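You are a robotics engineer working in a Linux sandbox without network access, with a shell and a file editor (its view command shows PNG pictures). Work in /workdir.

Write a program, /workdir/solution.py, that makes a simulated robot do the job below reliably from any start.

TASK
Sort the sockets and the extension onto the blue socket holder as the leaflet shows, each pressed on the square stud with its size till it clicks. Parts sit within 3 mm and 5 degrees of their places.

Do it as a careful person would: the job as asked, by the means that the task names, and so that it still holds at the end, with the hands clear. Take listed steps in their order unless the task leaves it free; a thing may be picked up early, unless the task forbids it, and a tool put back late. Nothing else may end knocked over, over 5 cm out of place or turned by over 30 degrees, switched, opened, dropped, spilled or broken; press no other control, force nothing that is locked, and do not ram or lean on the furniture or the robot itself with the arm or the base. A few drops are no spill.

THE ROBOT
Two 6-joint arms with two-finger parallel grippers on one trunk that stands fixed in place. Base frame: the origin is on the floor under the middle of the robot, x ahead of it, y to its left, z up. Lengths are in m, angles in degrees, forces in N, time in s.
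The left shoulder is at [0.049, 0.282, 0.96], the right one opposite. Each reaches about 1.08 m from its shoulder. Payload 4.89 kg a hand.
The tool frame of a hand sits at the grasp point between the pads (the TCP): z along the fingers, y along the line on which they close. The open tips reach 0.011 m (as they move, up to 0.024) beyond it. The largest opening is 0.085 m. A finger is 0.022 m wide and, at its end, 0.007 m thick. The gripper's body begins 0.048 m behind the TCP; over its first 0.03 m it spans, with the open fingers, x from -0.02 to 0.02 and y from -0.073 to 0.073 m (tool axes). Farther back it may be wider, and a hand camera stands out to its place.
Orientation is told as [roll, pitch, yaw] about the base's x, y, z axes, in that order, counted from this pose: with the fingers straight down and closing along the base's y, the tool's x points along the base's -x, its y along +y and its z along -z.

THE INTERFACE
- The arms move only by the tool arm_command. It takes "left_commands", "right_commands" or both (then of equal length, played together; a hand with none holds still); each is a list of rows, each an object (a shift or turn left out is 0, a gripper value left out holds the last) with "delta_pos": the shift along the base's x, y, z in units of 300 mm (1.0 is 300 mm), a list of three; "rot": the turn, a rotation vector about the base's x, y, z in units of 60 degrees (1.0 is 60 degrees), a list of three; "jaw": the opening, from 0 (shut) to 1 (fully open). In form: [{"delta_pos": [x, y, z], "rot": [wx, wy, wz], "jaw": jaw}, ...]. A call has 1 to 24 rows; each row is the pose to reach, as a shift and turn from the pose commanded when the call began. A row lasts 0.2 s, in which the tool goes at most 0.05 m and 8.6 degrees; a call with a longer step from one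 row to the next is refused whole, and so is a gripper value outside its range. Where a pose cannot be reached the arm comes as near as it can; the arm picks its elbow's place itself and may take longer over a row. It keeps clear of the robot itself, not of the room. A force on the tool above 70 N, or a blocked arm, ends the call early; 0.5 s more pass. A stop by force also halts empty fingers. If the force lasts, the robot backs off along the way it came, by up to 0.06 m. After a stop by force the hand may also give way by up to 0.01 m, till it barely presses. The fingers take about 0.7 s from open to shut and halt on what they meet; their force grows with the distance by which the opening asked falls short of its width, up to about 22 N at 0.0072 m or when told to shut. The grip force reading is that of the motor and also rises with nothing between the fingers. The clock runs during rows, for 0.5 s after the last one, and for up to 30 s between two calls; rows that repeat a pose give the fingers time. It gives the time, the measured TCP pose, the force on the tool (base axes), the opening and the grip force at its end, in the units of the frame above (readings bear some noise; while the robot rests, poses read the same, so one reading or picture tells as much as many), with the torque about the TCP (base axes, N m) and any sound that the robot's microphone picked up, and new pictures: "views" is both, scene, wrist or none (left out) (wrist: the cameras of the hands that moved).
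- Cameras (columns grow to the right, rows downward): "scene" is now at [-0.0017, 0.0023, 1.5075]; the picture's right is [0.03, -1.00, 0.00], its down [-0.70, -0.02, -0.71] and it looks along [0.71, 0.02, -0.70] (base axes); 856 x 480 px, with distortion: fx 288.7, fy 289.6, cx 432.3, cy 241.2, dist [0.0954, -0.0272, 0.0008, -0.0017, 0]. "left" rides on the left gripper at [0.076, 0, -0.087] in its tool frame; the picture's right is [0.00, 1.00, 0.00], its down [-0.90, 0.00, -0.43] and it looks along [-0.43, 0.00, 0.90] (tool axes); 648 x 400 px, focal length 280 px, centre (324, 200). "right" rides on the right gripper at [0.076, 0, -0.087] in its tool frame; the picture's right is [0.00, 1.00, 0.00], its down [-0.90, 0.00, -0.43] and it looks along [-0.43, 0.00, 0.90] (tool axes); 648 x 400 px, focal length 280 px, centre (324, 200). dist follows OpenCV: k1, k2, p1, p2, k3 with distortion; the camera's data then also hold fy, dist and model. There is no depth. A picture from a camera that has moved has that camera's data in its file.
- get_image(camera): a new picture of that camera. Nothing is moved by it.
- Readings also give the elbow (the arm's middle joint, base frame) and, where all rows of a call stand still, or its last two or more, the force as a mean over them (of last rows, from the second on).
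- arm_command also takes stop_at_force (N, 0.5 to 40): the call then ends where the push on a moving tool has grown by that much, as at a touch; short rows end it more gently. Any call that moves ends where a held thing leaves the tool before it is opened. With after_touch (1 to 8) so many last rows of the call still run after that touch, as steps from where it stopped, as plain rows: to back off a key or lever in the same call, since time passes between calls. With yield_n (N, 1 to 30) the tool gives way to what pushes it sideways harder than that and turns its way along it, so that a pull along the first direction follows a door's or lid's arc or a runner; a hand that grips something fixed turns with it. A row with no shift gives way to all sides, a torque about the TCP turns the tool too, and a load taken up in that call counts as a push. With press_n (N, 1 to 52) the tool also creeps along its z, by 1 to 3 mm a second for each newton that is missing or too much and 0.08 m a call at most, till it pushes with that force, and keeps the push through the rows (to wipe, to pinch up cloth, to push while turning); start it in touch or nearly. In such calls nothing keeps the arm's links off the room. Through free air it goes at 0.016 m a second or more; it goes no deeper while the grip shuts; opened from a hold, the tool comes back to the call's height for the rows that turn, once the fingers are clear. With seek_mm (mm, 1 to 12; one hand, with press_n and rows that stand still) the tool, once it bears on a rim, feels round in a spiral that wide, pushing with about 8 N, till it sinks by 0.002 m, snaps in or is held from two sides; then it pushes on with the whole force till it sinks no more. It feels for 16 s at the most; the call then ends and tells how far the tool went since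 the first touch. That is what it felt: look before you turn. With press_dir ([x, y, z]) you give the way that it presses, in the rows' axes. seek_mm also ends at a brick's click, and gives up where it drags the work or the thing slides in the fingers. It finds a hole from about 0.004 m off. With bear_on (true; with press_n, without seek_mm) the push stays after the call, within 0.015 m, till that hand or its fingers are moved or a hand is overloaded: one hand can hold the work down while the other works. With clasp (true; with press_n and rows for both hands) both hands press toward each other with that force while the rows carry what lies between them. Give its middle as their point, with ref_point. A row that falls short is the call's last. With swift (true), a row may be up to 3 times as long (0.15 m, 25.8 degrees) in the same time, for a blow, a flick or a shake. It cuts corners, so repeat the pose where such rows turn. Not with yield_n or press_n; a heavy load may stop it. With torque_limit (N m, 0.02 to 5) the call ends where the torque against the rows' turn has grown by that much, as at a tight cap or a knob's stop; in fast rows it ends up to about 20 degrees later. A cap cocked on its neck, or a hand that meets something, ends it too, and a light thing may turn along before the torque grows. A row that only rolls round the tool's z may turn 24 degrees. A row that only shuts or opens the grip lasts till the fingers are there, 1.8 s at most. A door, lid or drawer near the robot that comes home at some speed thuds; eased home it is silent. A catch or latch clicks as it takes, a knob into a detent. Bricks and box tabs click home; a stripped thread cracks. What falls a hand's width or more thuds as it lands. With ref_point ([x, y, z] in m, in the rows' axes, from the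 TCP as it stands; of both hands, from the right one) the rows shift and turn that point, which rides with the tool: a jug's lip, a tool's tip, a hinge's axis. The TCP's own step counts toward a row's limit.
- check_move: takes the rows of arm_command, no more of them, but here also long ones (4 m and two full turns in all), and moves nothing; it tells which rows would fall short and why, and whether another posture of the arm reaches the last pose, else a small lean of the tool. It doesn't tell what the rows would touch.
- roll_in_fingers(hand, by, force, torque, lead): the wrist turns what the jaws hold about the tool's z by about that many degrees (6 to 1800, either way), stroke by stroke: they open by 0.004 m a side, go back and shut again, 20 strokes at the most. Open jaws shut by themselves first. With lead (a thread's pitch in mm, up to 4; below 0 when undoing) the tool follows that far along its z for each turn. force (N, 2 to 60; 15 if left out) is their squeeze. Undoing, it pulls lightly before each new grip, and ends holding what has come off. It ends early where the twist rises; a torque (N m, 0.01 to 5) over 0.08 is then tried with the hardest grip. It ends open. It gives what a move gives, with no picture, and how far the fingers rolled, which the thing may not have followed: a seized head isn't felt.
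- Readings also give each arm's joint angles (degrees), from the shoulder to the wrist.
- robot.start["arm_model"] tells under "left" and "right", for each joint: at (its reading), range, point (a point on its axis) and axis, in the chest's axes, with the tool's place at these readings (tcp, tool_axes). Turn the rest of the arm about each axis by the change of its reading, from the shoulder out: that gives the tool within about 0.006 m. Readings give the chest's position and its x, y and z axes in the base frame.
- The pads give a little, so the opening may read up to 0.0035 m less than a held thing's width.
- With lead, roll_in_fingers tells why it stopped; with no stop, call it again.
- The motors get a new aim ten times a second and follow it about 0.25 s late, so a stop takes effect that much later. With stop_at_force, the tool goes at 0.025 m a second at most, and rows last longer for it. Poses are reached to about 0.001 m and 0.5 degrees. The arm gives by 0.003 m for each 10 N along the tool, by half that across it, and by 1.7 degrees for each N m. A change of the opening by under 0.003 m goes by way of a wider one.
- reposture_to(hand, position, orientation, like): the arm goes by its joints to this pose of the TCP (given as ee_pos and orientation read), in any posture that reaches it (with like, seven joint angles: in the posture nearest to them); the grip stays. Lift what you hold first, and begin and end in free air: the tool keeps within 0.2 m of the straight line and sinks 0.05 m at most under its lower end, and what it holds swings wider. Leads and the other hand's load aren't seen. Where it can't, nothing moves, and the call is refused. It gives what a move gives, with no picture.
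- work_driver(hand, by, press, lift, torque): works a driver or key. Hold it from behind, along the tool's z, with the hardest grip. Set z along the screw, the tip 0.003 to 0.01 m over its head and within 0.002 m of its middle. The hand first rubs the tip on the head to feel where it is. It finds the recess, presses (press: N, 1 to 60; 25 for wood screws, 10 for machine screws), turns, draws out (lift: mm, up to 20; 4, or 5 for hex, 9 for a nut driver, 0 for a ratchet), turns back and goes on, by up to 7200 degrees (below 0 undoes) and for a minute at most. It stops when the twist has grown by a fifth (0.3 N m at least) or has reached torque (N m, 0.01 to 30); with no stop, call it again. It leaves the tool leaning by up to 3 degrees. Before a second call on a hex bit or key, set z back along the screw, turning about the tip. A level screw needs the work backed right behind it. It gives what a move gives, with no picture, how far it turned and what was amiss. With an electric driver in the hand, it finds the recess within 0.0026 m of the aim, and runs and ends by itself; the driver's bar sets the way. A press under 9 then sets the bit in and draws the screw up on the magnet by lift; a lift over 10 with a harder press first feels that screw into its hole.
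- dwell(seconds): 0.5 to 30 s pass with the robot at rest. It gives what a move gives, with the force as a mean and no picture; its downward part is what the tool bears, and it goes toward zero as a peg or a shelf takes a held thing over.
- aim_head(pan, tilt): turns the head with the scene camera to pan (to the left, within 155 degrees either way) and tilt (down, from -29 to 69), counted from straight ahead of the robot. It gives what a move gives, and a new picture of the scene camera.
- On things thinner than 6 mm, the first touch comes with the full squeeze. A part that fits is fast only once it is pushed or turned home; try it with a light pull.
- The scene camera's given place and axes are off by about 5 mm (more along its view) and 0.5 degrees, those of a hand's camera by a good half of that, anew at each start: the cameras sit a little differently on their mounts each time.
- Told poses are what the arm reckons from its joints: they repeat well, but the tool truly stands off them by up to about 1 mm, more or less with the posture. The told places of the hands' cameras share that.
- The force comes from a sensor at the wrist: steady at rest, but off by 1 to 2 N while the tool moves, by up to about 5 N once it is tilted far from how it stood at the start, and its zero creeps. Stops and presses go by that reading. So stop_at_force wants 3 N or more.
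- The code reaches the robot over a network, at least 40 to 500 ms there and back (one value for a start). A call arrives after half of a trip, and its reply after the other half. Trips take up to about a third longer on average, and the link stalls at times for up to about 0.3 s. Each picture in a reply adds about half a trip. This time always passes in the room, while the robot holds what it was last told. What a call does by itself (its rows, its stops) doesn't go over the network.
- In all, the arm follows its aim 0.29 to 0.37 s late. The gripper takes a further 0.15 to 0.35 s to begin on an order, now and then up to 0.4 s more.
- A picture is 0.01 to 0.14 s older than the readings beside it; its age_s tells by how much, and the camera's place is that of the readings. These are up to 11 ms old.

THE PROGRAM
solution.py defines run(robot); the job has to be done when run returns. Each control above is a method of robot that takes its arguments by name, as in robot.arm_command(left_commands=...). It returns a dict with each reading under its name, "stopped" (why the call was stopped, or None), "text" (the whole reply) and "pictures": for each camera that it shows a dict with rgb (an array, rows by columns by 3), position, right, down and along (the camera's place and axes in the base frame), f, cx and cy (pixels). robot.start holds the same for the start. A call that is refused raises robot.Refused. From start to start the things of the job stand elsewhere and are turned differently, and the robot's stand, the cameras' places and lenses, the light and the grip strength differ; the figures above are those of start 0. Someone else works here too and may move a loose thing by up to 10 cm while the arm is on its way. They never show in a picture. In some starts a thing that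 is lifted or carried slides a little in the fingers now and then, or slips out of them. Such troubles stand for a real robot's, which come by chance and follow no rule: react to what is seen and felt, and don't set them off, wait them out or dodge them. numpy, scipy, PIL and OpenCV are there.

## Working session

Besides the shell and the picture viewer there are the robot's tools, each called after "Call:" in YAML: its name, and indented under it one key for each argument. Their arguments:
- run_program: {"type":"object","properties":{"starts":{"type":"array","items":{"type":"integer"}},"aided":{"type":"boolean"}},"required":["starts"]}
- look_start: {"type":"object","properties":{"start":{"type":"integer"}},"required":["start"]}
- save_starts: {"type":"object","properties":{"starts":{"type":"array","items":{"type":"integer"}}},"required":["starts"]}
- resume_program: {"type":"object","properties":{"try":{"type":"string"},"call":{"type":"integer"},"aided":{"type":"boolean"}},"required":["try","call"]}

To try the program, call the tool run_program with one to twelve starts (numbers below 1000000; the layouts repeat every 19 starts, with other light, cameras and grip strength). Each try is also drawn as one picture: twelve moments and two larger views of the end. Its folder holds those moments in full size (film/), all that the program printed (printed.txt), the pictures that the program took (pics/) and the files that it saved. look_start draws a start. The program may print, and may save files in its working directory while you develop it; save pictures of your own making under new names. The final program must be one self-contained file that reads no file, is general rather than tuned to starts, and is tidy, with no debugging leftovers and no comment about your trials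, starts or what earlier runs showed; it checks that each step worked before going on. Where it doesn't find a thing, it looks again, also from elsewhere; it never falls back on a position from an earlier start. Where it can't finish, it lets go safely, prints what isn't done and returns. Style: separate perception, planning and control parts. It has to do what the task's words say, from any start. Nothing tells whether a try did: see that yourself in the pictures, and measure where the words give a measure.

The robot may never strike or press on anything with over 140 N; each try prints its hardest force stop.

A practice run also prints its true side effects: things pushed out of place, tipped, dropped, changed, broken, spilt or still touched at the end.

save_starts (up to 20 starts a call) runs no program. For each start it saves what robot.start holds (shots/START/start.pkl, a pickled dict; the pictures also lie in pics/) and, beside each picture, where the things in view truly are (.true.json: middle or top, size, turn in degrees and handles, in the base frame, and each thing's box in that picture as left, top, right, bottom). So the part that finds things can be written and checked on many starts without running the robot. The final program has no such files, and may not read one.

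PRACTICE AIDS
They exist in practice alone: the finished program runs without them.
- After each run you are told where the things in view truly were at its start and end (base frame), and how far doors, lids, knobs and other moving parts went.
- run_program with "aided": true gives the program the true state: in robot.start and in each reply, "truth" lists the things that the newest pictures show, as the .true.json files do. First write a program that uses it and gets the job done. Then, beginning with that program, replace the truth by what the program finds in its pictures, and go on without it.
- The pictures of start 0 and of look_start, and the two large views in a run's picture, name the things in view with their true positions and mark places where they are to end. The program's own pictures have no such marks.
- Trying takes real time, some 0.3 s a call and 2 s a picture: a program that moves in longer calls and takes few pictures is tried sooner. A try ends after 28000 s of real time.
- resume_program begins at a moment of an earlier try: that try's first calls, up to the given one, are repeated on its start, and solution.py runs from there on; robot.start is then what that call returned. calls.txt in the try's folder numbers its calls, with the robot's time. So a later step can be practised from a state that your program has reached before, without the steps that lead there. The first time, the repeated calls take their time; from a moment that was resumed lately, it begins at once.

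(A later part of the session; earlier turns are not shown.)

```bash
cd /workdir && cat src/30_parts.py
```

```text
# ---- the parts ------------------------------------------------------------------------

GOOD_FIT = 0.55      # share of a part's edges that a fit has to meet


def sighting(tints, likeness, kind, feet):
    """How much a view shows this kind of part at each of these feet, and how well it sees there."""
    view = tints.view
    toward = view.position - feet
    facing = heading(toward)[:, None]
    distance = np.linalg.norm(toward, axis=1)
    slant = np.hypot(toward[:, 0], toward[:, 1]) / distance

    def on_ring(image, radius, heights, angles):
        points = feet[:, None, None] + radius * spokes(facing + angles)[:, None] + np.array(heights)[:, None, None] * UP
        return sample(image, view.project(points)).reshape(len(feet), -1)

    front, all_round = np.linspace(-70, 70, 7), np.arange(0, 360, 45)
    band = on_ring(likeness, kind.radius, (0.006, 0.010, 0.014), front).mean(1)
    if kind.colour in HUES:
        beside = np.hstack([on_ring(likeness, kind.radius + 0.005, (0.003,), front * 1.3),
                            on_ring(likeness, kind.radius, (0.024,), front[1:-1])])
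        score = np.clip((band - 0.8 * beside.mean(1)) / 0.7, 0, None)
    else:
        score = np.clip(2 * band - 1, 0, 1) * np.clip(on_ring(tints.brightness, kind.radius, (0.010,), front).mean(1) / 0.4, 0, 1)
    if kind.corners == 6:
        hollow = np.median(on_ring(tints.brightness, 0.32 * kind.flats, (kind.height,), all_round), 1)
        rim = np.maximum(*(on_ring(tints.brightness, kind.top_radius + d, (kind.height,), all_round) for d in (-0.002, 0.003)))
        contrast = np.log((np.percentile(rim, 20, axis=1) + 0.1) / (hollow + 0.1))
        score *= (0.25 if kind.colour in HUES else 0) + 0.75 * np.tanh(np.maximum(contrast, 0) / 0.6)
    shown = np.hstack([on_ring(tints.clear, kind.radius, (0.003, kind.height), front[::3])]).min(1)
    return score, shown * np.clip((0.50 - distance) / 0.2, 0, 1) * np.clip((slant - 0.12) / 0.2, 0, 1)


def part_scores(looks, kind, feet):
    """The views' joint evidence for this kind of part at each of these feet, and its weight."""
    total, weight = np.zeros(len(feet)), np.zeros(len(feet))
    for tints in looks if len(feet) else ():
        score, seen = sighting(tints, tints.likeness(kind.colour), kind, feet)
        total += score * seen
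        weight += seen
    return total / (weight + 0.25), weight


def likely_feet(looks, kind, grid):
    """The feet of the grid at which some view shows the band's colour, or for a white band a dark top."""
    total, weight = np.zeros(len(grid)), np.zeros(len(grid))
    for tints in looks:
        toward = tints.view.position - grid
        near = np.flatnonzero(np.linalg.norm(toward, axis=1) < 0.5)
        if kind.colour in HUES:
            image = cv2.blur(tints.likeness(kind.colour), (5, 3))
            pixels = tints.view.project(grid[near] + 0.8 * kind.radius * unit(toward[near] * (1, 1, 0)) + 0.01 * UP)
        else:
            dark = np.clip(2 - tints.brightness / 0.25, 0, 1)
            image = np.maximum(cv2.blur(dark, (5, 5)) - cv2.blur(dark, (61, 61)), 0)
            pixels = tints.view.project(grid[near] + kind.height * UP)
        seen = sample(tints.clear, pixels) if len(near) else 0
        total[near] += seen * sample(image, pixels) if len(near) else 0
        weight[near] += seen
    return grid[total > 0.3 * weight + 0.01]


def find_part(looks, kind, grid):
    """The best few places for this kind of part on the grid of feet: (score, foot), the best first."""
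    feet = likely_feet(looks, kind, grid)
    scores, _ = part_scores(looks, kind, feet)
    places = []
    while len(places) < 3 and len(feet) and scores.max() > 0.15:
        foot = feet[scores.argmax()]
        close = foot + level_grid(*[np.arange(-3, 4) * 0.001] * 2, 0.0).reshape(-1, 3)
        fine, _ = part_scores(looks, kind, close)
        places.append((fine.max(), close[fine.argmax()]))
        scores[np.linalg.norm(feet - foot, axis=1) < 0.02] = 0
    return sorted(places, key=lambda place: -place[0])


def find_standing(looks, bench, kinds, area):
    """Where parts of these kinds stand on the bench in this area, clear of the other known ones: {kind: foot}."""
    grid = area_grid(area, 0.003, bench.height).reshape(-1, 3)
    grid = grid[bench.off_holder(grid) > 0.005]
    places = [(score, kind, foot) for kind in kinds for score, foot in find_part(looks, kind, grid)]
    others, feet = [part.foot for kind, part in bench.loose.items() if kind not in kinds], {}
    for score, kind, foot in sorted(places, key=lambda place: -place[0]):
        if score > 0.33 and kind not in feet and all(apart(foot, other) > 0.018 for other in (*others, *feet.values())):
            feet[kind] = foot
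    return feet


def part_edges(kind, facing):
    """A part's edges in its own frame, seen from this heading.

    Gives points, the directions along and out of the edge at each, and how far each can be trusted.
    """
    rows, top = [], kind.height * UP
    half_side = kind.flats / 2 * np.tan(np.pi / kind.corners)
    for angle in (np.arange(kind.corners) + (0.5 if kind.corners == 6 else 0)) * 360 / kind.corners:
        out, along = spokes(angle), spokes(angle + 90)
        rows += [(top + kind.flats / 2 * out + share * half_side * along, along, out, 1.0)
                 for share in (-0.6, -0.2, 0.2, 0.6)]
    if kind.corners == 6:
        rows += [(top + kind.top_radius * spokes(angle), spokes(angle + 90), spokes(angle), 1.0)
                 for angle in facing + np.arange(0, 360, 12)]
    arcs = [(z, kind.radius + BAND_THICKNESS, 0.35) for z in BAND]
    arcs += [(z, radius, 0.6) for z, radius in EXTENSION_STEPS if kind.corners == 4]
    for z, radius, trust in arcs:
        rows += [(radius * spokes(angle) + z * UP, spokes(angle + 90), UP, trust)
                 for angle in facing + np.linspace(-65, 65, 9)]
    return [np.array(column) for column in zip(*rows)]


def edges_seen(view, kind, part):
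    return part_edges(kind, heading(part.local(view.position)))


def match_outline(view, kind, guess, span):
    """The shift within span and the turn at which a part's edges lie best on the picture's."""
    shade = np.log(cv2.GaussianBlur(view.rgb, (0, 0), 0.7) + 20)
    shifts = level_grid(*[np.arange(-span, span + 1e-6, 0.0005)] * 2, 0.0).reshape(-1, 1, 3)
    best_score, best = -1.0, guess
    for turn in np.arange(0, 360 / kind.corners, 5.0):
        part = replace(guess, yaw=guess.yaw + turn)
        points, along, outward, _ = edges_seen(view, kind, part)
        world = part.points(points)
        _, normals = edge_directions(view, world, along @ part.axes.T, outward @ part.axes.T)
        pixels = view.project(world + shifts)
        steps = np.linalg.norm(sample(shade, pixels + normals) - sample(shade, pixels - normals), axis=2)
        scores = np.sqrt(np.minimum(steps, 0.8)).mean(1)
        if scores.max() > best_score:
            best_score, best = scores.max(), replace(part, foot=part.foot + shifts[scores.argmax(), 0])
    return best


def fit_part(views, kind, guess, spread, reaches=(2.5, 2, 1.5)):
    """Fit a part to the edges in these views; gives it and the share of its edges that were met.

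    spread tells how far its foot (three values), its heading and its lean (two) may be from the guess.
    """
    def placed(state):
        return Frame(state[:3], state[3], np.r_[state[4:], 0.0])

    def gaps(state):
        part = placed(state)
        return np.concatenate([weight * ((view.project(part.points(points)) - pixels) * normals).sum(1)
                               for view, (points, pixels, normals, weight) in zip(views, found)])

    state = start = np.r_[guess.foot, guess.yaw, guess.lean[:2]]
    for reach in reaches:
        part, found, distinct = placed(state), [], []
        for view in views:
            points, along, outward, trust = edges_seen(view, kind, part)
            pixels, normals, strength = find_edges(view, part.points(points), along @ part.axes.T,
                                                   outward @ part.axes.T, reach)
            found.append((points, pixels, normals, trust * np.clip(strength / 5 - 0.2, 0, 1)))
            distinct += list(strength > 5.5)
        state = settle(gaps, state, start, np.array(spread), 0.2)
    weights = np.concatenate([weight for *_, weight in found])
    return placed(state), np.mean((np.abs(gaps(state)) < 0.6 * weights) & distinct)


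def measure_standing(view, kind, guess, span=0.006):
    """The exact place and heading of a part that stands within span of the guess; None if it isn't there."""
    part, share = fit_part([view], kind, match_outline(view, kind, guess, span), (0.003, 0.003, 0.002, 10, 0.01, 0.01))
    measure_standing.info = share
    return replace(part, lean=np.zeros(3)) if share >= GOOD_FIT else None


def measure_held(view, kind, expected, closing):
    """Where a held part is, which may have slid down or swung about the closing line; None if unclear."""
    best_share, best = 0.0, None
    spread = (0.003, 0.003, 0.003, 10, 4, 4)
    for slide, swing in [(0, 0)] + [(s, w) for s in (0, 0.005, 0.010, 0.016) for w in (0, -8, 8, -18, 18)]:
        guess = replace(expected, lean=expected.lean + swing * closing)
        guess.foot = expected.points(kind.height * UP) - guess.axes @ (kind.height * UP) - slide * UP
        if best is not None:
            guess = match_outline(view, kind, guess, 0.006)
        part, share = fit_part([view], kind, guess, spread)
        if best is None or share > best_share:
            best_share, best = share, part
        if best_share >= GOOD_FIT + 0.15:
            break
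    measure_held.info = best_share
    return best if best_share >= GOOD_FIT else None


def band_shows(looks, kind, part):
    """Whether the band of a part that is here has this kind's colour rather than that of a part of like shape."""
    shares = {other.colour: 0.0 for other in LEAFLET_ORDER
              if other.height == kind.height and abs(other.radius - kind.radius) < 0.003 and other.colour in HUES}
    for tints in looks:
        facing = heading(part.local(tints.view.position)) + np.linspace(-60, 60, 13)
        pixels = tints.view.project(part.points(ring(kind.radius, (0.006, 0.010, 0.014), facing)))
        for colour in shares:
            shares[colour] += sample(tints.likeness(colour), pixels).mean() / len(looks)
    return max(shares.values()) < 0.3 or max(shares, key=shares.get) == kind.colour
```

```bash
cd /workdir && cat src/35_fallen.py
```

```text
# ---- a part that may have fallen any way ----------------------------------------------

EDGE_BLURS = (3.0, 1.6, 0.8)     # in pixels, from the first rough search to the last fine one
GOOD_MATCH = 0.33


def edge_field(view):
    """The picture's edges, as vectors at twice the angle of each one's direction and about 1 long."""
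    shade = np.log(cv2.GaussianBlur(view.rgb, (0, 0), 0.9) + 25)
    dy, dx = np.gradient(shade, axis=(0, 1))
    field = np.stack([(dy * dy - dx * dx).sum(2), -2 * (dx * dy).sum(2)], -1)
    steepness = np.sqrt((dx * dx + dy * dy).sum(2, keepdims=True))
    nearby = cv2.dilate(steepness, np.ones((3, 3)))[..., None]
    return field / (nearby ** 2 + 0.045 ** 2)


def label_outline(bench, kind):
    middle, size = label_of(kind)
    return bench.holder.points(rectangle_edges(middle, np.add(size, 0.003), PLATE_TOP, 0.002)[0])


def holder_marks(bench):
    """The things on the holder that have edges of their own: labels, studs and the plate's four sides."""
    corners = np.array([(1, 1, 0), (1, -1, 0), (-1, -1, 0), (-1, 1, 0), (1, 1, 0)]) * (*HOLDER_SIZE, 0) / 2
    sides = [np.r_[corners[i:i + 2], corners[i:i + 2] + PLATE_TOP * UP] for i in range(4)]
    studs = [ring(0.0095, (PLATE_TOP, STUD_TOP - 0.003)) + (*kind.stud, 0) for kind in LEAFLET_ORDER]
    return [label_outline(bench, kind) for kind in LEAFLET_ORDER] + [bench.holder.points(mark) for mark in sides + studs]


@lru_cache(maxsize=None)
def round_edges(kind):
    """The edges that a part shows to a camera on its x side, however it is turned about its own axis.

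    Gives points from its middle, the direction along the edge at each, and whether each shows
    with the side (first column), the top (second) or the foot (third) toward the camera.
    """
    front, back, round_about = np.linspace(-72, 72, 5), np.linspace(108, 252, 5), np.arange(0, 360, 45)
    side, top, foot = np.eye(3)
    crown = kind.top_radius if kind.corners == 6 else 0.006
    arcs = [(z, kind.radius + BAND_THICKNESS, 0.75 * front, side) for z in BAND]
    arcs += [(0.0, kind.radius - 0.0002, front, side + foot), (0.0, kind.radius - 0.0002, back, foot),
             (kind.height, crown, front, side + top), (kind.height, crown, back, top), (0.0, 0.0072, round_about, foot)]
    if kind.corners == 6:
        arcs.append((kind.height, 0.525 * kind.flats, round_about, top))
    rows = [(radius * spokes(angle) + z * UP, spokes(angle + 90), shown)
            for z, radius, angles, shown in arcs for angle in angles]
    rows += [((0.0, sign * kind.width_at(z) / 2, z), UP, side) for sign in (1, -1)
             for z in np.linspace(0.005, kind.height - (0.003 if kind.corners == 6 else 0.017), 7)]
    points, along, shown = (np.array(column, np.float32) for column in zip(*rows))
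    return points - np.float32(kind.height / 2 * UP), along, shown


class Evidence:
    """What one view tells of a part of this kind, beyond what the things on the map explain."""

    def __init__(self, view, bench, kind):
        self.view, self.kind = view, kind
        tints, paper = Tints(view, bench.height), [leaflet.points(leaflet_face([-0.5, 0.5], [[0], [1]])).reshape(-1, 3)
                                                   for leaflet in bench.leaflets]
        self.clear, self.unmarked = view.clear(bench.outlines(kind), margin=2), view.clear(holder_marks(bench), margin=1)
        field = edge_field(view) * (self.clear * (0.35 + 0.65 * self.unmarked))[..., None]
        self.edges = {blur: cv2.GaussianBlur(field, (0, 0), blur) * np.hypot(1, blur / 1.3) for blur in EDGE_BLURS}
        if kind.colour in HUES:
            alike = [other for other in LEAFLET_ORDER if abs(wrap(HUES.get(other.colour, 1e9) - HUES[kind.colour])) < 40]
            self.colour = tints.likeness(kind.colour) * view.clear([label_outline(bench, other) for other in alike], margin=1)
        else:
            self.colour = tints.whiteness * self.unmarked
        if kind.colour == "blue":
            plate = bench.holder.points(rectangle_edges((0, 0), np.add(HOLDER_SIZE, 0.01), PLATE_TOP, 0.002)[0])
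            self.colour *= np.clip((tints.coolness - 0.8) / 0.3, 0.1 + 0.9 * view.clear([plate], margin=1), 1)
        self.colour *= self.clear
        off_paper = 0.25 + 0.75 * view.clear(paper, margin=1)
        strange = cv2.blur(np.linalg.norm(field, axis=2) * self.unmarked * off_paper, (21, 21))
        self.patches = np.minimum(strange / 0.15, 1) * (0.25 + np.minimum(cv2.blur(self.colour * off_paper, (13, 13)) / 0.3, 0.75))

    def weight(self, middles):
        nearness = np.clip((0.50 - np.linalg.norm(middles - self.view.position, axis=-1)) / 0.3, 0, 1)
        return nearness * sample(self.clear, self.view.project(middles))

    def scores(self, middles, axes, blur):
        """How well the part matches with its middle at these places and its top these ways."""
        view, kind = self.view, self.kind
        toward = unit(view.position - middles)
        rise = (toward * axes).sum(1, keepdims=True)
        near = unit(toward - rise * axes + 1e-9)
        frames = np.stack([near, np.cross(axes, near), axes], 1)

        def pixels(local):
            return view.project(middles[:, None] + local @ frames)

        def colour_at(heights):
            local = ring(kind.radius, np.array(heights) - kind.height / 2, np.linspace(-55, 55, 4))
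            return sample(self.colour, pixels(local)).mean(1)

        points, along, shown = round_edges(kind)
        at = pixels(points)
        dx, dy = np.moveaxis(unit(pixels(points + 1e-4 * along) - at + 1e-12), -1, 0)
        found = sample(self.edges[blur], at)
        agreement = np.minimum(found[..., 0] * (dx * dx - dy * dy) + found[..., 1] * 2 * dx * dy, 1)
        facing = np.clip(np.hstack([1.5 * np.sqrt(1 - rise ** 2) - 0.2, 3 * rise - 0.5, -3 * rise - 0.5]), 0, 1)
        weights = np.minimum(facing @ shown.T, 1)
        outline = (weights * agreement).sum(1) / (weights * (0.5 + 0.5 * sample(self.clear, at))).sum(1)
        band = colour_at((0.006, 0.0135)) - 0.5 * colour_at((0.024,))
        return outline * (1.2 + 0.8 * np.clip(band / 0.5, 0, 1))


def joint_scores(looks, middles, axes, blur=EDGE_BLURS[-1]):
    weights = [look.weight(middles) for look in looks]
    return sum(weight * look.scores(middles, axes, blur) for weight, look in zip(weights, looks)) / (sum(weights) + 0.3)


def hang_below_middle(kind, axes):
    """How far a part with its top these ways reaches below its middle."""
    aslant = np.hypot(axes[:, 0], axes[:, 1])
    return np.maximum(kind.radius * aslant + kind.height / 2 * axes[:, 2], kind.top_radius * aslant - kind.height / 2 * axes[:, 2])


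def plausibility(bench, kind, middles, axes):
    """From 1 for a part that rests on something to 0 for one that floats or lies within other things."""
    level = spokes(heading(axes) + 90)
    frames = np.stack([level, np.cross(axes, level), axes], 1)
    skin = np.concatenate([ring(kind.width_at(z) / 2, (z - kind.height / 2,), np.arange(0, 360, 45))
                           for z in np.linspace(0, kind.height, 5)] + [ring(0.0, (-kind.height / 2, kind.height / 2), [0])])
    points = middles[:, None] + skin @ frames
    others = replace(bench, loose={other: part for other, part in bench.loose.items() if other != kind}, paper_margin=-0.006)
    rests = np.clip(2 - np.maximum(-others.room(points, kind), others.room(points)) / 0.004, 0, 1)
    propped = replace(others, paper_margin=0.005).room(np.maximum(points, (-np.inf, -np.inf, bench.height + 0.01))) < 0.005
    steady = np.clip(np.maximum(2 - np.abs(axes[:, 2]) / 0.12, 2 - np.hypot(axes[:, 0], axes[:, 1]) / 0.08), 0.5, 1)
    return rests * np.maximum(steady, 0.9 * propped) * (1 - 0.35 * bench.in_clutter(middles[:, None]))


def match_part(looks, bench, place, reach):
    """The score and the frame of the part that best matches these views within reach of this place."""
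    random, kind, count = np.random.default_rng(0), looks[0].kind, int(1.2e7 * reach ** 2)
    looks = sorted(looks, key=lambda look: -look.weight(place[None])[0])[:5]
    middles = place + random.uniform(-reach, reach, (count, 3))
    axes = unit(random.normal(0, 1, (count, 3)) * random.choice([(1, 1, 0.02), (1, 1, 0.02), (1, 1, 1), (1, 1, 200)], count))
    rest = random.choice([PLATE_TOP, PLATE_TOP, SEAT, STUD_TOP, 0.0], count) * (bench.off_holder(middles) < 0.005)
    middles[:, 2] = bench.height + rest + hang_below_middle(kind, axes)
    keen = np.argsort(-sum(sample(look.patches, look.view.project(middles)) for look in looks))[:count // 3]
    middles, axes = middles[keen], axes[keen]
    for blur, spread, kept in zip(np.repeat(EDGE_BLURS, 4), np.geomspace(0.003, 0.0003, 12), np.geomspace(200, 12, 12)):
        scores = joint_scores(looks, middles, axes, blur)
        best = np.argsort(-scores)[:int(8 * kept)]
        scores[best] *= plausibility(bench, kind, middles[best], axes[best])
        best = best[np.argsort(-scores[best])]
        _, first = np.unique(np.round(np.hstack([middles[best] / (3 * spread), axes[best] / (100 * spread)])), axis=0, return_index=True)
        best = best[np.sort(first)[:int(kept)]]
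        score, middle, axis = scores[best[0]], middles[best[0]], axes[best[0]]
        parents = random.choice(best, 700)
        flipped = np.where(random.random((700, 1)) < 0.1, -1, 1)
        turned = unit(axes[parents] + random.normal(0, 1.2 * spread / kind.height, (700, 3)))
        swung = random.uniform(-0.6, 0.6, (700, 1)) * kind.height * (axes[parents] - turned)
        middles = np.r_[middles[best], middles[parents] + swung + random.normal(0, 0.5 * spread, (700, 3))]
        axes = np.r_[axes[best], flipped * turned]
    return score, Frame.along(middle - kind.height / 2 * axis, axis)


def likely_places(views, bench, kind, area):
    """The places in this area that are worth a close look for a part, the best first."""
    looks = [Evidence(view, bench, kind) for view in views]
    grid = np.array([area_grid(area, 0.006, bench.height + z) for z in (0.015, 0.030, 0.045)]).reshape(-1, 3)
    weights = [look.weight(grid) for look in looks]
    odd = sum(weight * sample(look.patches, look.view.project(grid)) for weight, look in zip(weights, looks))
    odd *= (1 - 0.6 * bench.in_clutter(grid[:, None])) * (bench.room(grid[:, None], kind) > -0.005) / (sum(weights) + 0.6)
    matches = []
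    while len(matches) < 8 and odd.max() > 0.05:
        place = grid[odd.argmax()]
        odd[apart(grid, place) < 0.035] = 0
        matches.append(match_part(looks, bench, place, 0.012 + kind.height / 3))
    return [part.middle(kind) for score, part in sorted(matches, key=lambda match: -match[0]) if score > 0.12]


def at_rest(kind, part, bench):
    """A found part's frame, made exact where it can only be standing or lying on the bench."""
    middle, axis = part.middle(kind), part.axes[:, 2]
    spot = np.r_[middle[:2], bench.height]
    if middle[2] > bench.height + hang_below_middle(kind, axis[None])[0] + 0.005:
        return part
    if abs(part.tipped - 93) < 10:
        part = Frame.lying(kind, spot, heading(axis))
        return part if kind.corners == 6 else Frame.along(part.foot + 0.001 * UP, unit(spokes(heading(axis)) - 0.1 * UP))
    if part.tipped > 170:
        return Frame.along(spot + kind.height * UP, -UP)
    return Frame(spot) if part.tipped < 8 else part


def identify(views, bench, kind, place):
    """How a part stands or lies near this place, by close views from several sides: the score and its frame."""
    score, part = match_part([Evidence(view, bench, kind) for view in views], bench, place, 0.06)
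    if not band_shows([Tints(view, bench.height) for view in views], kind, part):
        score /= 2
    return score, at_rest(kind, part, bench)
```

```bash
cd /workdir && cat src/40_plan.py
```

```text
# ======================================================================================
# Planning
# ======================================================================================

LOOK_HEIGHT, TRAVEL_HEIGHT = 0.135, 0.185    # of an empty hand's TCP over the bench
CLEAR_HEIGHT = 0.110                         # of a carried part's lower end: just over the tallest seated one
TILTS = (0, 10, 20, 30, 38)
TILT_RANGE = (-58, 41)                       # beyond this the hand or its camera would meet the bench
YAWS = np.arange(-125, 126, 5.0)
PICK_PLAY, RELEASE_PLAY = 0.012, 0.005       # by how much the fingers open wider than the part
PAD_INSET = 0.010                            # from the fingertips to the middle of a grip


@dataclass
class Bench:
    """The map: what is known to stand on the bench."""
    holder: Frame = None
    leaflets: list = field(default_factory=list)
    clutter: np.ndarray = None
    loose: dict = field(default_factory=dict)
    seated: list = field(default_factory=list)
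    last_seen: dict = field(default_factory=dict)        # of parts that are off the map
    known_wood: list = field(default_factory=list)       # places that are surely on the bench top
    failed_poses: list = field(default_factory=list)
    paper_margin: float = 0.006                          # kept from the leaflets

    @property
    def height(self):
        return self.holder.foot[2]

    def seat(self, kind):
        return Frame(self.holder.points([*kind.stud, SEAT]), self.holder.yaw)

    def on_stud(self, kind):
        """Whether a part that isn't seated has yet slipped over its own stud."""
        part, seat = self.loose[kind], self.seat(kind)
        return apart(part.foot, seat.foot) < 0.004 and part.foot[2] < self.height + STUD_TOP - 0.002 and part.tipped < 12

    def forget(self, kind, place):
        self.loose.pop(kind, None)
        self.last_seen[kind] = place

    def parts(self, without=None):
        parts = {**self.loose, **{kind: self.seat(kind) for kind in self.seated}}
        return {kind: part for kind, part in parts.items() if kind != without}

    def outlines(self, without=None):
        return [part.points(ring(kind.radius, (0, kind.height))) for kind, part in self.parts(without).items()]

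    def off_holder(self, points):
        return (np.abs(self.holder.local(points)[..., :2]) - np.array(HOLDER_SIZE) / 2).max(-1)

    def posts(self, without):
        """The parts and the studs as upright cylinders: the middle of each one's top, and its radius."""
        posts = [(self.holder.points([*kind.stud, STUD_TOP]), 0.009) for kind in LEAFLET_ORDER if kind != without]
        for kind, part in self.parts(without).items():
            if part.tipped:
                posts += [(part.points(z * UP) + kind.radius * UP, kind.radius) for z in np.linspace(0, kind.height, 6)]
            else:
                posts.append((part.foot + kind.height * UP, kind.radius))
        return posts

    def room(self, points, without=None):
        """How far each cloud of points (the last but one axis) stays from everything."""
        above = points[..., 2] - self.height
        gaps = np.minimum(above, np.maximum(self.off_holder(points), above - PLATE_TOP))
        low, high = points.reshape(-1, 3).min(0), points.reshape(-1, 3).max(0)
        for top, radius in self.posts(without):
            if np.all(top > low - 0.04) and np.all(top[:2] < high[:2] + 0.04):
                gaps = np.minimum(gaps, np.maximum(apart(points, top) - radius, points[..., 2] - top[2]))
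        depth, width, height = LEAFLET_SIZE
        for leaflet in self.leaflets:
            local = leaflet.local(points)
            before = (local[..., 2] * depth - local[..., 0] * height) / np.hypot(depth, height)
            outside = np.maximum(np.maximum(before, np.abs(local[..., 1]) - width / 2), local[..., 2] - height)
            gaps = np.minimum(gaps, outside - self.paper_margin)
        return gaps.min(-1)

    def in_clutter(self, points):
        """Whether each cloud of points comes low over something that isn't known."""
        cells = np.round((points[..., :2] - np.array(WORK_AREA)[:, 0]) / MAP_CELL).astype(int)
        cells = np.clip(cells, 0, np.array(self.clutter.shape) - 1)
        return (self.clutter[cells[..., 0], cells[..., 1]] & (points[..., 2] < self.height + 0.055)).any(-1)

    def failures(self, pose):
        """How often a pose much like this one has failed."""
        return sum(np.linalg.norm(pose.at - other.at) < 0.03 and abs(pose.yaw - other.yaw) < 25
                   and abs(pose.tilt - other.tilt) < 15 for other in self.failed_poses)


# ---- what the hands can do ------------------------------------------------------------

@lru_cache(maxsize=None)
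def hand_cloud(width, play):
    """Points on the open hand, on its fingertips once they have closed by play, and on the wrist (tool frame)."""
    clouds = [hand_blocks(width)[0].reshape(-1, 3), ring(0.065, (-0.2, -0.25, -0.3))]
    for block in hand_blocks(width + play):
        sizes = [np.linalg.norm(np.diff(block, axis=axis), axis=-1).max() for axis in range(3)]
        shares = [np.linspace(0, 1, 1 + int(np.ceil(size / limit))) for size, limit in zip(sizes, (0.006, 0.02, 0.008))]
        weights = [np.stack([1 - share, share], 1) for share in shares]
        filled = np.einsum("ai,bj,ck,ijkd->abcd", *weights, block)
        skin = np.ones(filled.shape[:3], bool)
        skin[1:-1, 1:-1, 1:-1] = False
        clouds.append(filled[skin])
    return np.concatenate(clouds)


def hand_points(poses, width, play=0.0):
    cloud = hand_cloud(round(width, 3), round(play, 3))
    return np.array([pose.at + cloud @ pose.axes.T for pose in poses])


def shoulder(side):
    return LEFT_SHOULDER * (1, 1 if side == "left" else -1, 1)


def reach_to_spare(side, pose):
    """By how much the arm is short of its full stretch in this pose, or of being folded up."""
    along = pose.axes[:, 2]
    wrist = pose.at - HAND_LENGTH * along - shoulder(side)
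    offset = np.degrees(np.arcsin(min(WRIST_OFFSET / np.hypot(*wrist[:2]), 1)))
    azimuth = heading(wrist) + (offset if side == "left" else -offset)
    if abs(pose.yaw - azimuth) > 150:
        return -1.0
    joint = wrist - WRIST_LINK * unit(np.cross(along, spokes(azimuth + 90)))
    span = np.hypot(joint @ spokes(azimuth), joint[2])
    return min(ARM_SPAN - span, 4 * (span - ARM_FOLDED), 4 * (np.hypot(*wrist[:2]) - ARM_FOLDED))


def pose_costs(bench, kind, poses, width, play):
    """For each hand, how unwelcome each of these poses is for holding a part; infinite if impossible."""
    spare = {side: np.array([min(reach_to_spare(side, pose), reach_to_spare(side, pose.at_height(bench.height + TRAVEL_HEIGHT)))
                             for pose in poses]) for side in SIDES}
    costs, within = np.full(len(poses), np.inf), np.maximum(*spare.values()) > 0.010
    if within.any():
        points = hand_points([pose for pose, reached in zip(poses, within) if reached], width, play)
        room = bench.room(points, kind)
        costs[within] = np.where(room > 0.001, (np.maximum(0.006 - room, 0) / 0.0016) ** 2, np.inf)
        costs[within] += 20 * bench.in_clutter(points)
    costs += [(pose.yaw / 110) ** 2 + 6 * bench.failures(pose) for pose in poses]
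    return {side: costs + np.where(spare[side] > 0.010, 3 * np.exp(-spare[side] / 0.04), np.inf) for side in SIDES}


def within_reach(bench, side, pose):
    """This pose, drawn toward an easy one till the arm reaches it and the open hand has room."""
    easy = Pose(shoulder(side) * (1, 0.8, 0) + (0.45, 0, pose.at[2]), np.clip(pose.yaw, -90, 90), pose.tilt)
    for share in np.linspace(0, 1, 50):
        nearer = pose.toward(easy, share)
        if reach_to_spare(side, nearer) > 0.02 and bench.room(hand_points([nearer], FULL_OPENING))[0] > 0.012:
            break
    return nearer


def route(bench, side, start, goal, opening, height):
    """Poses that lead from start to goal at this height or more, within reach and round the leaflets."""
    z = max(bench.height + height, min(start.at[2], goal.at[2]))
    ends = [pose.at_height(max(z, pose.at[2])) for pose in (start, goal)]
    best_lack, best = np.inf, None
    for back, straight in product((0, 0.05, 0.10, 0.16, 0.24), (False, True)):
        between = [replace(end.shifted((-back, 0, 0)), tilt=0.0 if straight else end.tilt) for end in ends]
        path = [ends[0], *between, ends[1]] if back or straight else ends
        poses = [a.toward(b, share) for a, b in zip(path, path[1:]) for share in np.linspace(0, 1, 12)]
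        room, spare = bench.room(hand_points(poses, opening)), [reach_to_spare(side, pose) for pose in poses]
        lack = max(min(0.02, room[0], room[-1]) - 0.003 - room.min(), min(0.01, spare[0], spare[-1]) - 0.002 - min(spare))
        if lack < best_lack:
            best_lack, best = lack, path
        if lack < 0:
            break
    return [*best, goal]


def free_spots(bench, kind):
    """A few places on bare bench near the holder, those that both hands reach best first."""
    grid = area_grid(WORK_AREA, 0.02, bench.height).reshape(-1, 3)
    grid = grid[np.abs(bench.off_holder(grid) - 0.125) < 0.08]
    rings = grid[:, None] + ring(0.03, (0.03,))
    on_wood = (Delaunay(np.array(bench.known_wood)[:, :2]).find_simplex(rings[..., :2]) >= 0).all(1)
    grid, spots = grid[on_wood & (bench.room(rings, kind) > 0.015) & ~bench.in_clutter(rings)], []
    for spot in sorted(grid, key=lambda spot: max(apart(spot, shoulder(side)) for side in SIDES)):
        if all(apart(spot, other) > 0.05 for other in spots):
            spots.append(spot)
    return spots[:14]


# ---- a part that stands ---------------------------------------------------------------

@dataclass
class Grip:
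    """How a hand holds a part: its foot in the tool frame, and the tool's tilt and yaw less the part's
    heading while the part is upright."""
    kind: Kind
    width: float
    foot: np.ndarray
    tilt: float
    twist: float = 0.0

    @classmethod
    def planned(cls, kind, tip, tilt):
        width, axes = kind.width_at(tip), Pose(np.zeros(3), 0, tilt).axes
        return cls(kind, width, (0, 0, tip_reach(width) - PAD_INSET) - (tip + PAD_INSET) * UP @ axes, tilt)

    @property
    def hang(self):
        """How far the foot is below the TCP."""
        return self.pose(np.zeros(3), 0.0).at[2]

    def pose(self, foot, yaw):
        """The tool's pose at this yaw that has the part upright on this foot."""
        pose = Pose(np.zeros(3), yaw, self.tilt)
        return pose.shifted(foot - pose.axes @ self.foot)

    def costs(self, bench, foot, play):
        """For each hand, the cost of each of YAWS for holding the part on this foot."""
        return pose_costs(bench, self.kind, [self.pose(foot, yaw) for yaw in YAWS], self.width, play)


@dataclass
class Plan:
    """Which hand takes a part and how, and where it goes: onto its stud, or first to a spot on the bench."""
    cost: float
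    side: str
    grip: Grip
    yaw: float
    spot: np.ndarray = None
    spot_yaw: float = 0.0


def grips(kind):
    for tilt in TILTS:
        for rank, tip in enumerate(kind.tips):
            yield Grip.planned(kind, tip, tilt), tilt / 8 + 1.2 * rank


def seating_costs(bench, grip):
    return grip.costs(bench, bench.seat(grip.kind).foot, RELEASE_PLAY)


def seating_yaw(costs, aligned):
    """Of the tool's four yaws, a quarter turn apart, that suit a square hole, the best one and its cost."""
    options = wrap(aligned + 90 * np.arange(4))
    prices = np.interp(options, YAWS, np.minimum(costs, 1e4), left=1e4, right=1e4)
    return options[prices.argmin()], prices.min()


def plan_direct(bench, kind, part, sides, seatings):
    """The best way to take a part and put it on its stud in one grip; None if there is none."""
    best = Plan(100.0, None, None, 0.0)
    for index, (grip, price) in enumerate(grips(kind)):
        if price >= best.cost:
            continue
        if index not in seatings:
            seatings[index] = seating_costs(bench, grip)
        picking = grip.costs(bench, part.foot, PICK_PLAY)
        for side in sides:
            for yaw, cost in zip(YAWS, price + picking[side]):
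                if cost < best.cost:
                    aligned = yaw + bench.holder.yaw - part.yaw
                    prices = [seating_yaw(seatings[index][side], aligned + hole)[1] for hole in kind.holes]
                    cost += (np.mean(prices) + max(prices)) / 2
                    if cost < best.cost:
                        best = Plan(cost, side, grip, yaw)
    return best if best.side else None


def plan_detour(bench, kind, part, sides, seatings, away):
    """The best way to bring a part to a spot from which it can be seated, well off the place away."""
    spots = [spot for spot in free_spots(bench, kind) if apart(spot, away) > 0.07]
    onward = [(spot, plan_direct(bench, kind, Frame(spot), SIDES, seatings)) for spot in spots[:6]]
    best = Plan(100.0, None, None, 0.0)
    for grip, price in grips(kind):
        picking = grip.costs(bench, part.foot, PICK_PLAY) if price < best.cost else {}
        for side, (spot, rest) in product([side for side in sides if side in picking], onward):
            cost = picking[side].min() + 0.5 * price + (rest.cost + 3 if rest else np.inf)
            if cost < best.cost:
                placing = grip.costs(bench, spot, PICK_PLAY)[side]
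                if cost + placing.min() < best.cost:
                    best = Plan(cost + placing.min(), side, grip, YAWS[picking[side].argmin()],
                                spot, YAWS[placing.argmin()])
    return best if best.side else None


def plan_part(bench, kind, sides=SIDES, away=None):
    """The best plan for a standing part, or with away one that moves it off that place; None if there is none."""
    seatings, part = {}, bench.loose[kind]
    plans = [plan_direct(bench, kind, part, sides, seatings) if away is None else None]
    if plans[0] is None or plans[0].cost > 6:
        plans.append(plan_detour(bench, kind, part, sides, seatings, part.foot if away is None else away))
    return min(filter(None, plans), key=lambda plan: plan.cost, default=None)


def plan_press(bench, kind):
    """The best way to bear with the fingertips on the top of a part that is on its stud; None if there is none."""
    width, plans = max(kind.flats - 0.010, 0.0), []
    for tilt in TILTS:
        grip = Grip(kind, width, (0, 0, tip_reach(width)) - kind.height * UP @ Pose(np.zeros(3), 0, tilt).axes, tilt)
        plans += [Plan(costs.min() + tilt / 2, side, grip, YAWS[costs.argmin()])
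                  for side, costs in seating_costs(bench, grip).items() if costs.min() < 100]
    return min(plans, key=lambda plan: plan.cost, default=None)


# ---- a part that has fallen -----------------------------------------------------------

@dataclass
class Rescue:
    """How a hand takes a fallen part, and how it sets it down again: upright, or else on its side."""
    cost: float
    width: float
    play: float
    take: Pose
    held: Frame          # the part, once the fingers have closed on it
    leaving_tilt: float
    upright: bool
    side: str = None
    leave: Pose = None
    outcome: Frame = None


def pinches(kind, part, awkward):
    """Where the fingers may close on a fallen part: a price, the yaw, the waist, the width and the skew.

    Awkward ones are near the part's ends, or askew so that it has to turn as the fingers close.
    """
    axis = part.axes[:, 2]
    waists = (*kind.waists, 0.005, kind.height - 0.005) if awkward else kind.waists
    if abs(axis[2]) > 0.97:
        turns = [(yaw, 0) for yaw in np.arange(-120, 121, 8.0 if awkward else 20.0)]
    else:
        turns = [(wrap(heading(axis) + half + skew), skew)
                 for half in (0, 180) for skew in ((0, -15, 15, -30, 30) if awkward else (0,))]
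    for (yaw, skew), (rank, waist) in product(turns, enumerate(waists)):
        yield rank + abs(skew) / 5, yaw, waist, kind.width_at(waist - 0.008), skew
    for turn in (90, -90) if abs(axis[2]) < 0.2 else ():
        yield 4, wrap(heading(axis) + turn), kind.height / 2, kind.height, 0


def holds(kind, part, awkward=False):
    """All the ways to take a fallen part, across it or by its two ends."""
    for price, yaw, waist, width, skew in pinches(kind, part, awkward):
        middle, axis = part.points(waist * UP), spin(skew) @ part.axes[:, 2]
        held = Frame.along(middle - waist * axis, axis)
        slack = width / np.cos(np.radians(skew)) - width + 0.022 * np.tan(np.radians(abs(skew)))
        for tilt in (-56, -50, -35, -18, 0, 18, 34, 40):
            angle = wrap(tilt + np.degrees(np.arctan2(axis @ spokes(yaw), axis[2])))
            upright = width != kind.height and TILT_RANGE[0] <= angle <= TILT_RANGE[1]
            leaving_tilt = tilt if width == kind.height else angle if upright else angle - 90 * np.sign(angle)
            if not TILT_RANGE[0] <= leaving_tilt <= TILT_RANGE[1]:
                continue
            pose = Pose(middle, yaw, tilt)
            fingers = pose.axes[:, 2]
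            if abs(fingers @ axis) > 0.94:
                ways, backs = [pose.axes[:, 0], -pose.axes[:, 0]], (0.002, 0.006)
            else:
                ways, backs = [unit(fingers @ axis * axis - fingers)], (0.002, 0.006, 0.010, 0.0135)[:4 if abs(tilt) < 20 else 2]
            for way, back, play in product(ways, backs, (PICK_PLAY, 0.006)):
                take = pose.shifted((PAD_INSET - tip_reach(width)) * fingers + back * way)
                yield Rescue(price + (back / 0.004) ** 2 + 4 * (play < PICK_PLAY) + abs(tilt) / 40, width,
                             round(min(play + slack, FULL_OPENING - width), 3), take, held, leaving_tilt, upright)


def possible(bench, kind, rescues):
    """Those of these holds that a hand can take, the best first."""
    found = []
    for size in {(rescue.width, rescue.play) for rescue in rescues}:
        alike = [rescue for rescue in rescues if (rescue.width, rescue.play) == size]
        for side, costs in pose_costs(bench, kind, [rescue.take for rescue in alike], *size).items():
            found += [replace(rescue, cost=rescue.cost + cost, side=side) for rescue, cost in zip(alike, costs) if cost < 100]
    return sorted(found, key=lambda rescue: rescue.cost)


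def set_down(kind, rescue, spot, yaw):
    """This rescue, ended on this spot at this yaw of the tool."""
    part, leave = rescue.held, Pose(np.zeros(3), yaw, rescue.leaving_tilt)
    turn = leave.axes @ rescue.take.axes.T
    outcome = Frame(spot) if rescue.upright else Frame.lying(kind, spot, heading(turn @ part.axes[:, 2]))
    return replace(rescue, leave=leave.shifted(outcome.foot - turn @ (part.foot - rescue.take.at)), outcome=outcome)


def plan_rescue(bench, kind):
    """The best way to stand a fallen part up, or to lay it where that can be done; None if there is none."""
    @lru_cache(maxsize=None)
    def standing_up(spot, facing):
        lying = Frame.lying(kind, np.array(spot), facing)
        options = possible(bench, kind, [hold for hold in holds(kind, lying) if hold.upright and hold.cost < 4.5])
        return options[0].cost + 2 if options else np.inf

    part, best, tried = bench.loose[kind], None, set()
    ends = list(product(free_spots(bench, kind), np.arange(-120, 121, 30.0)))
    rescues = possible(bench, kind, list(holds(kind, part)))
    if not rescues or rescues[0].cost > 12:
        rescues = possible(bench, kind, list(holds(kind, part, awkward=True)))
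    for rescue in rescues if ends else ():
        in_tool = (rescue.held.foot - rescue.take.at) @ rescue.take.axes
        style = (rescue.side, rescue.upright, round(rescue.leaving_tilt), *np.round(in_tool, 3))
        limit = best.cost if best else 100
        if style in tried or rescue.cost + (0 if rescue.upright else 6) >= limit:
            continue
        tried.add(style)
        endings = [set_down(kind, rescue, *end) for end in ends]
        costs = pose_costs(bench, kind, [ending.leave for ending in endings], rescue.width, rescue.play)[rescue.side]
        costs += [rescue.cost + 3 * apart(spot, part.foot) for spot, _ in ends]
        for index in np.argsort(costs)[:30]:
            cost, outcome = costs[index], endings[index].outcome
            if not rescue.upright and cost + 6 < limit:
                cost += standing_up(tuple(ends[index][0]), 30 * round(heading(outcome.axes[:, 2]) / 30))
            elif not rescue.upright:
                break
            if cost < limit:
                best, limit = replace(endings[index], cost=cost), cost
    return best
```

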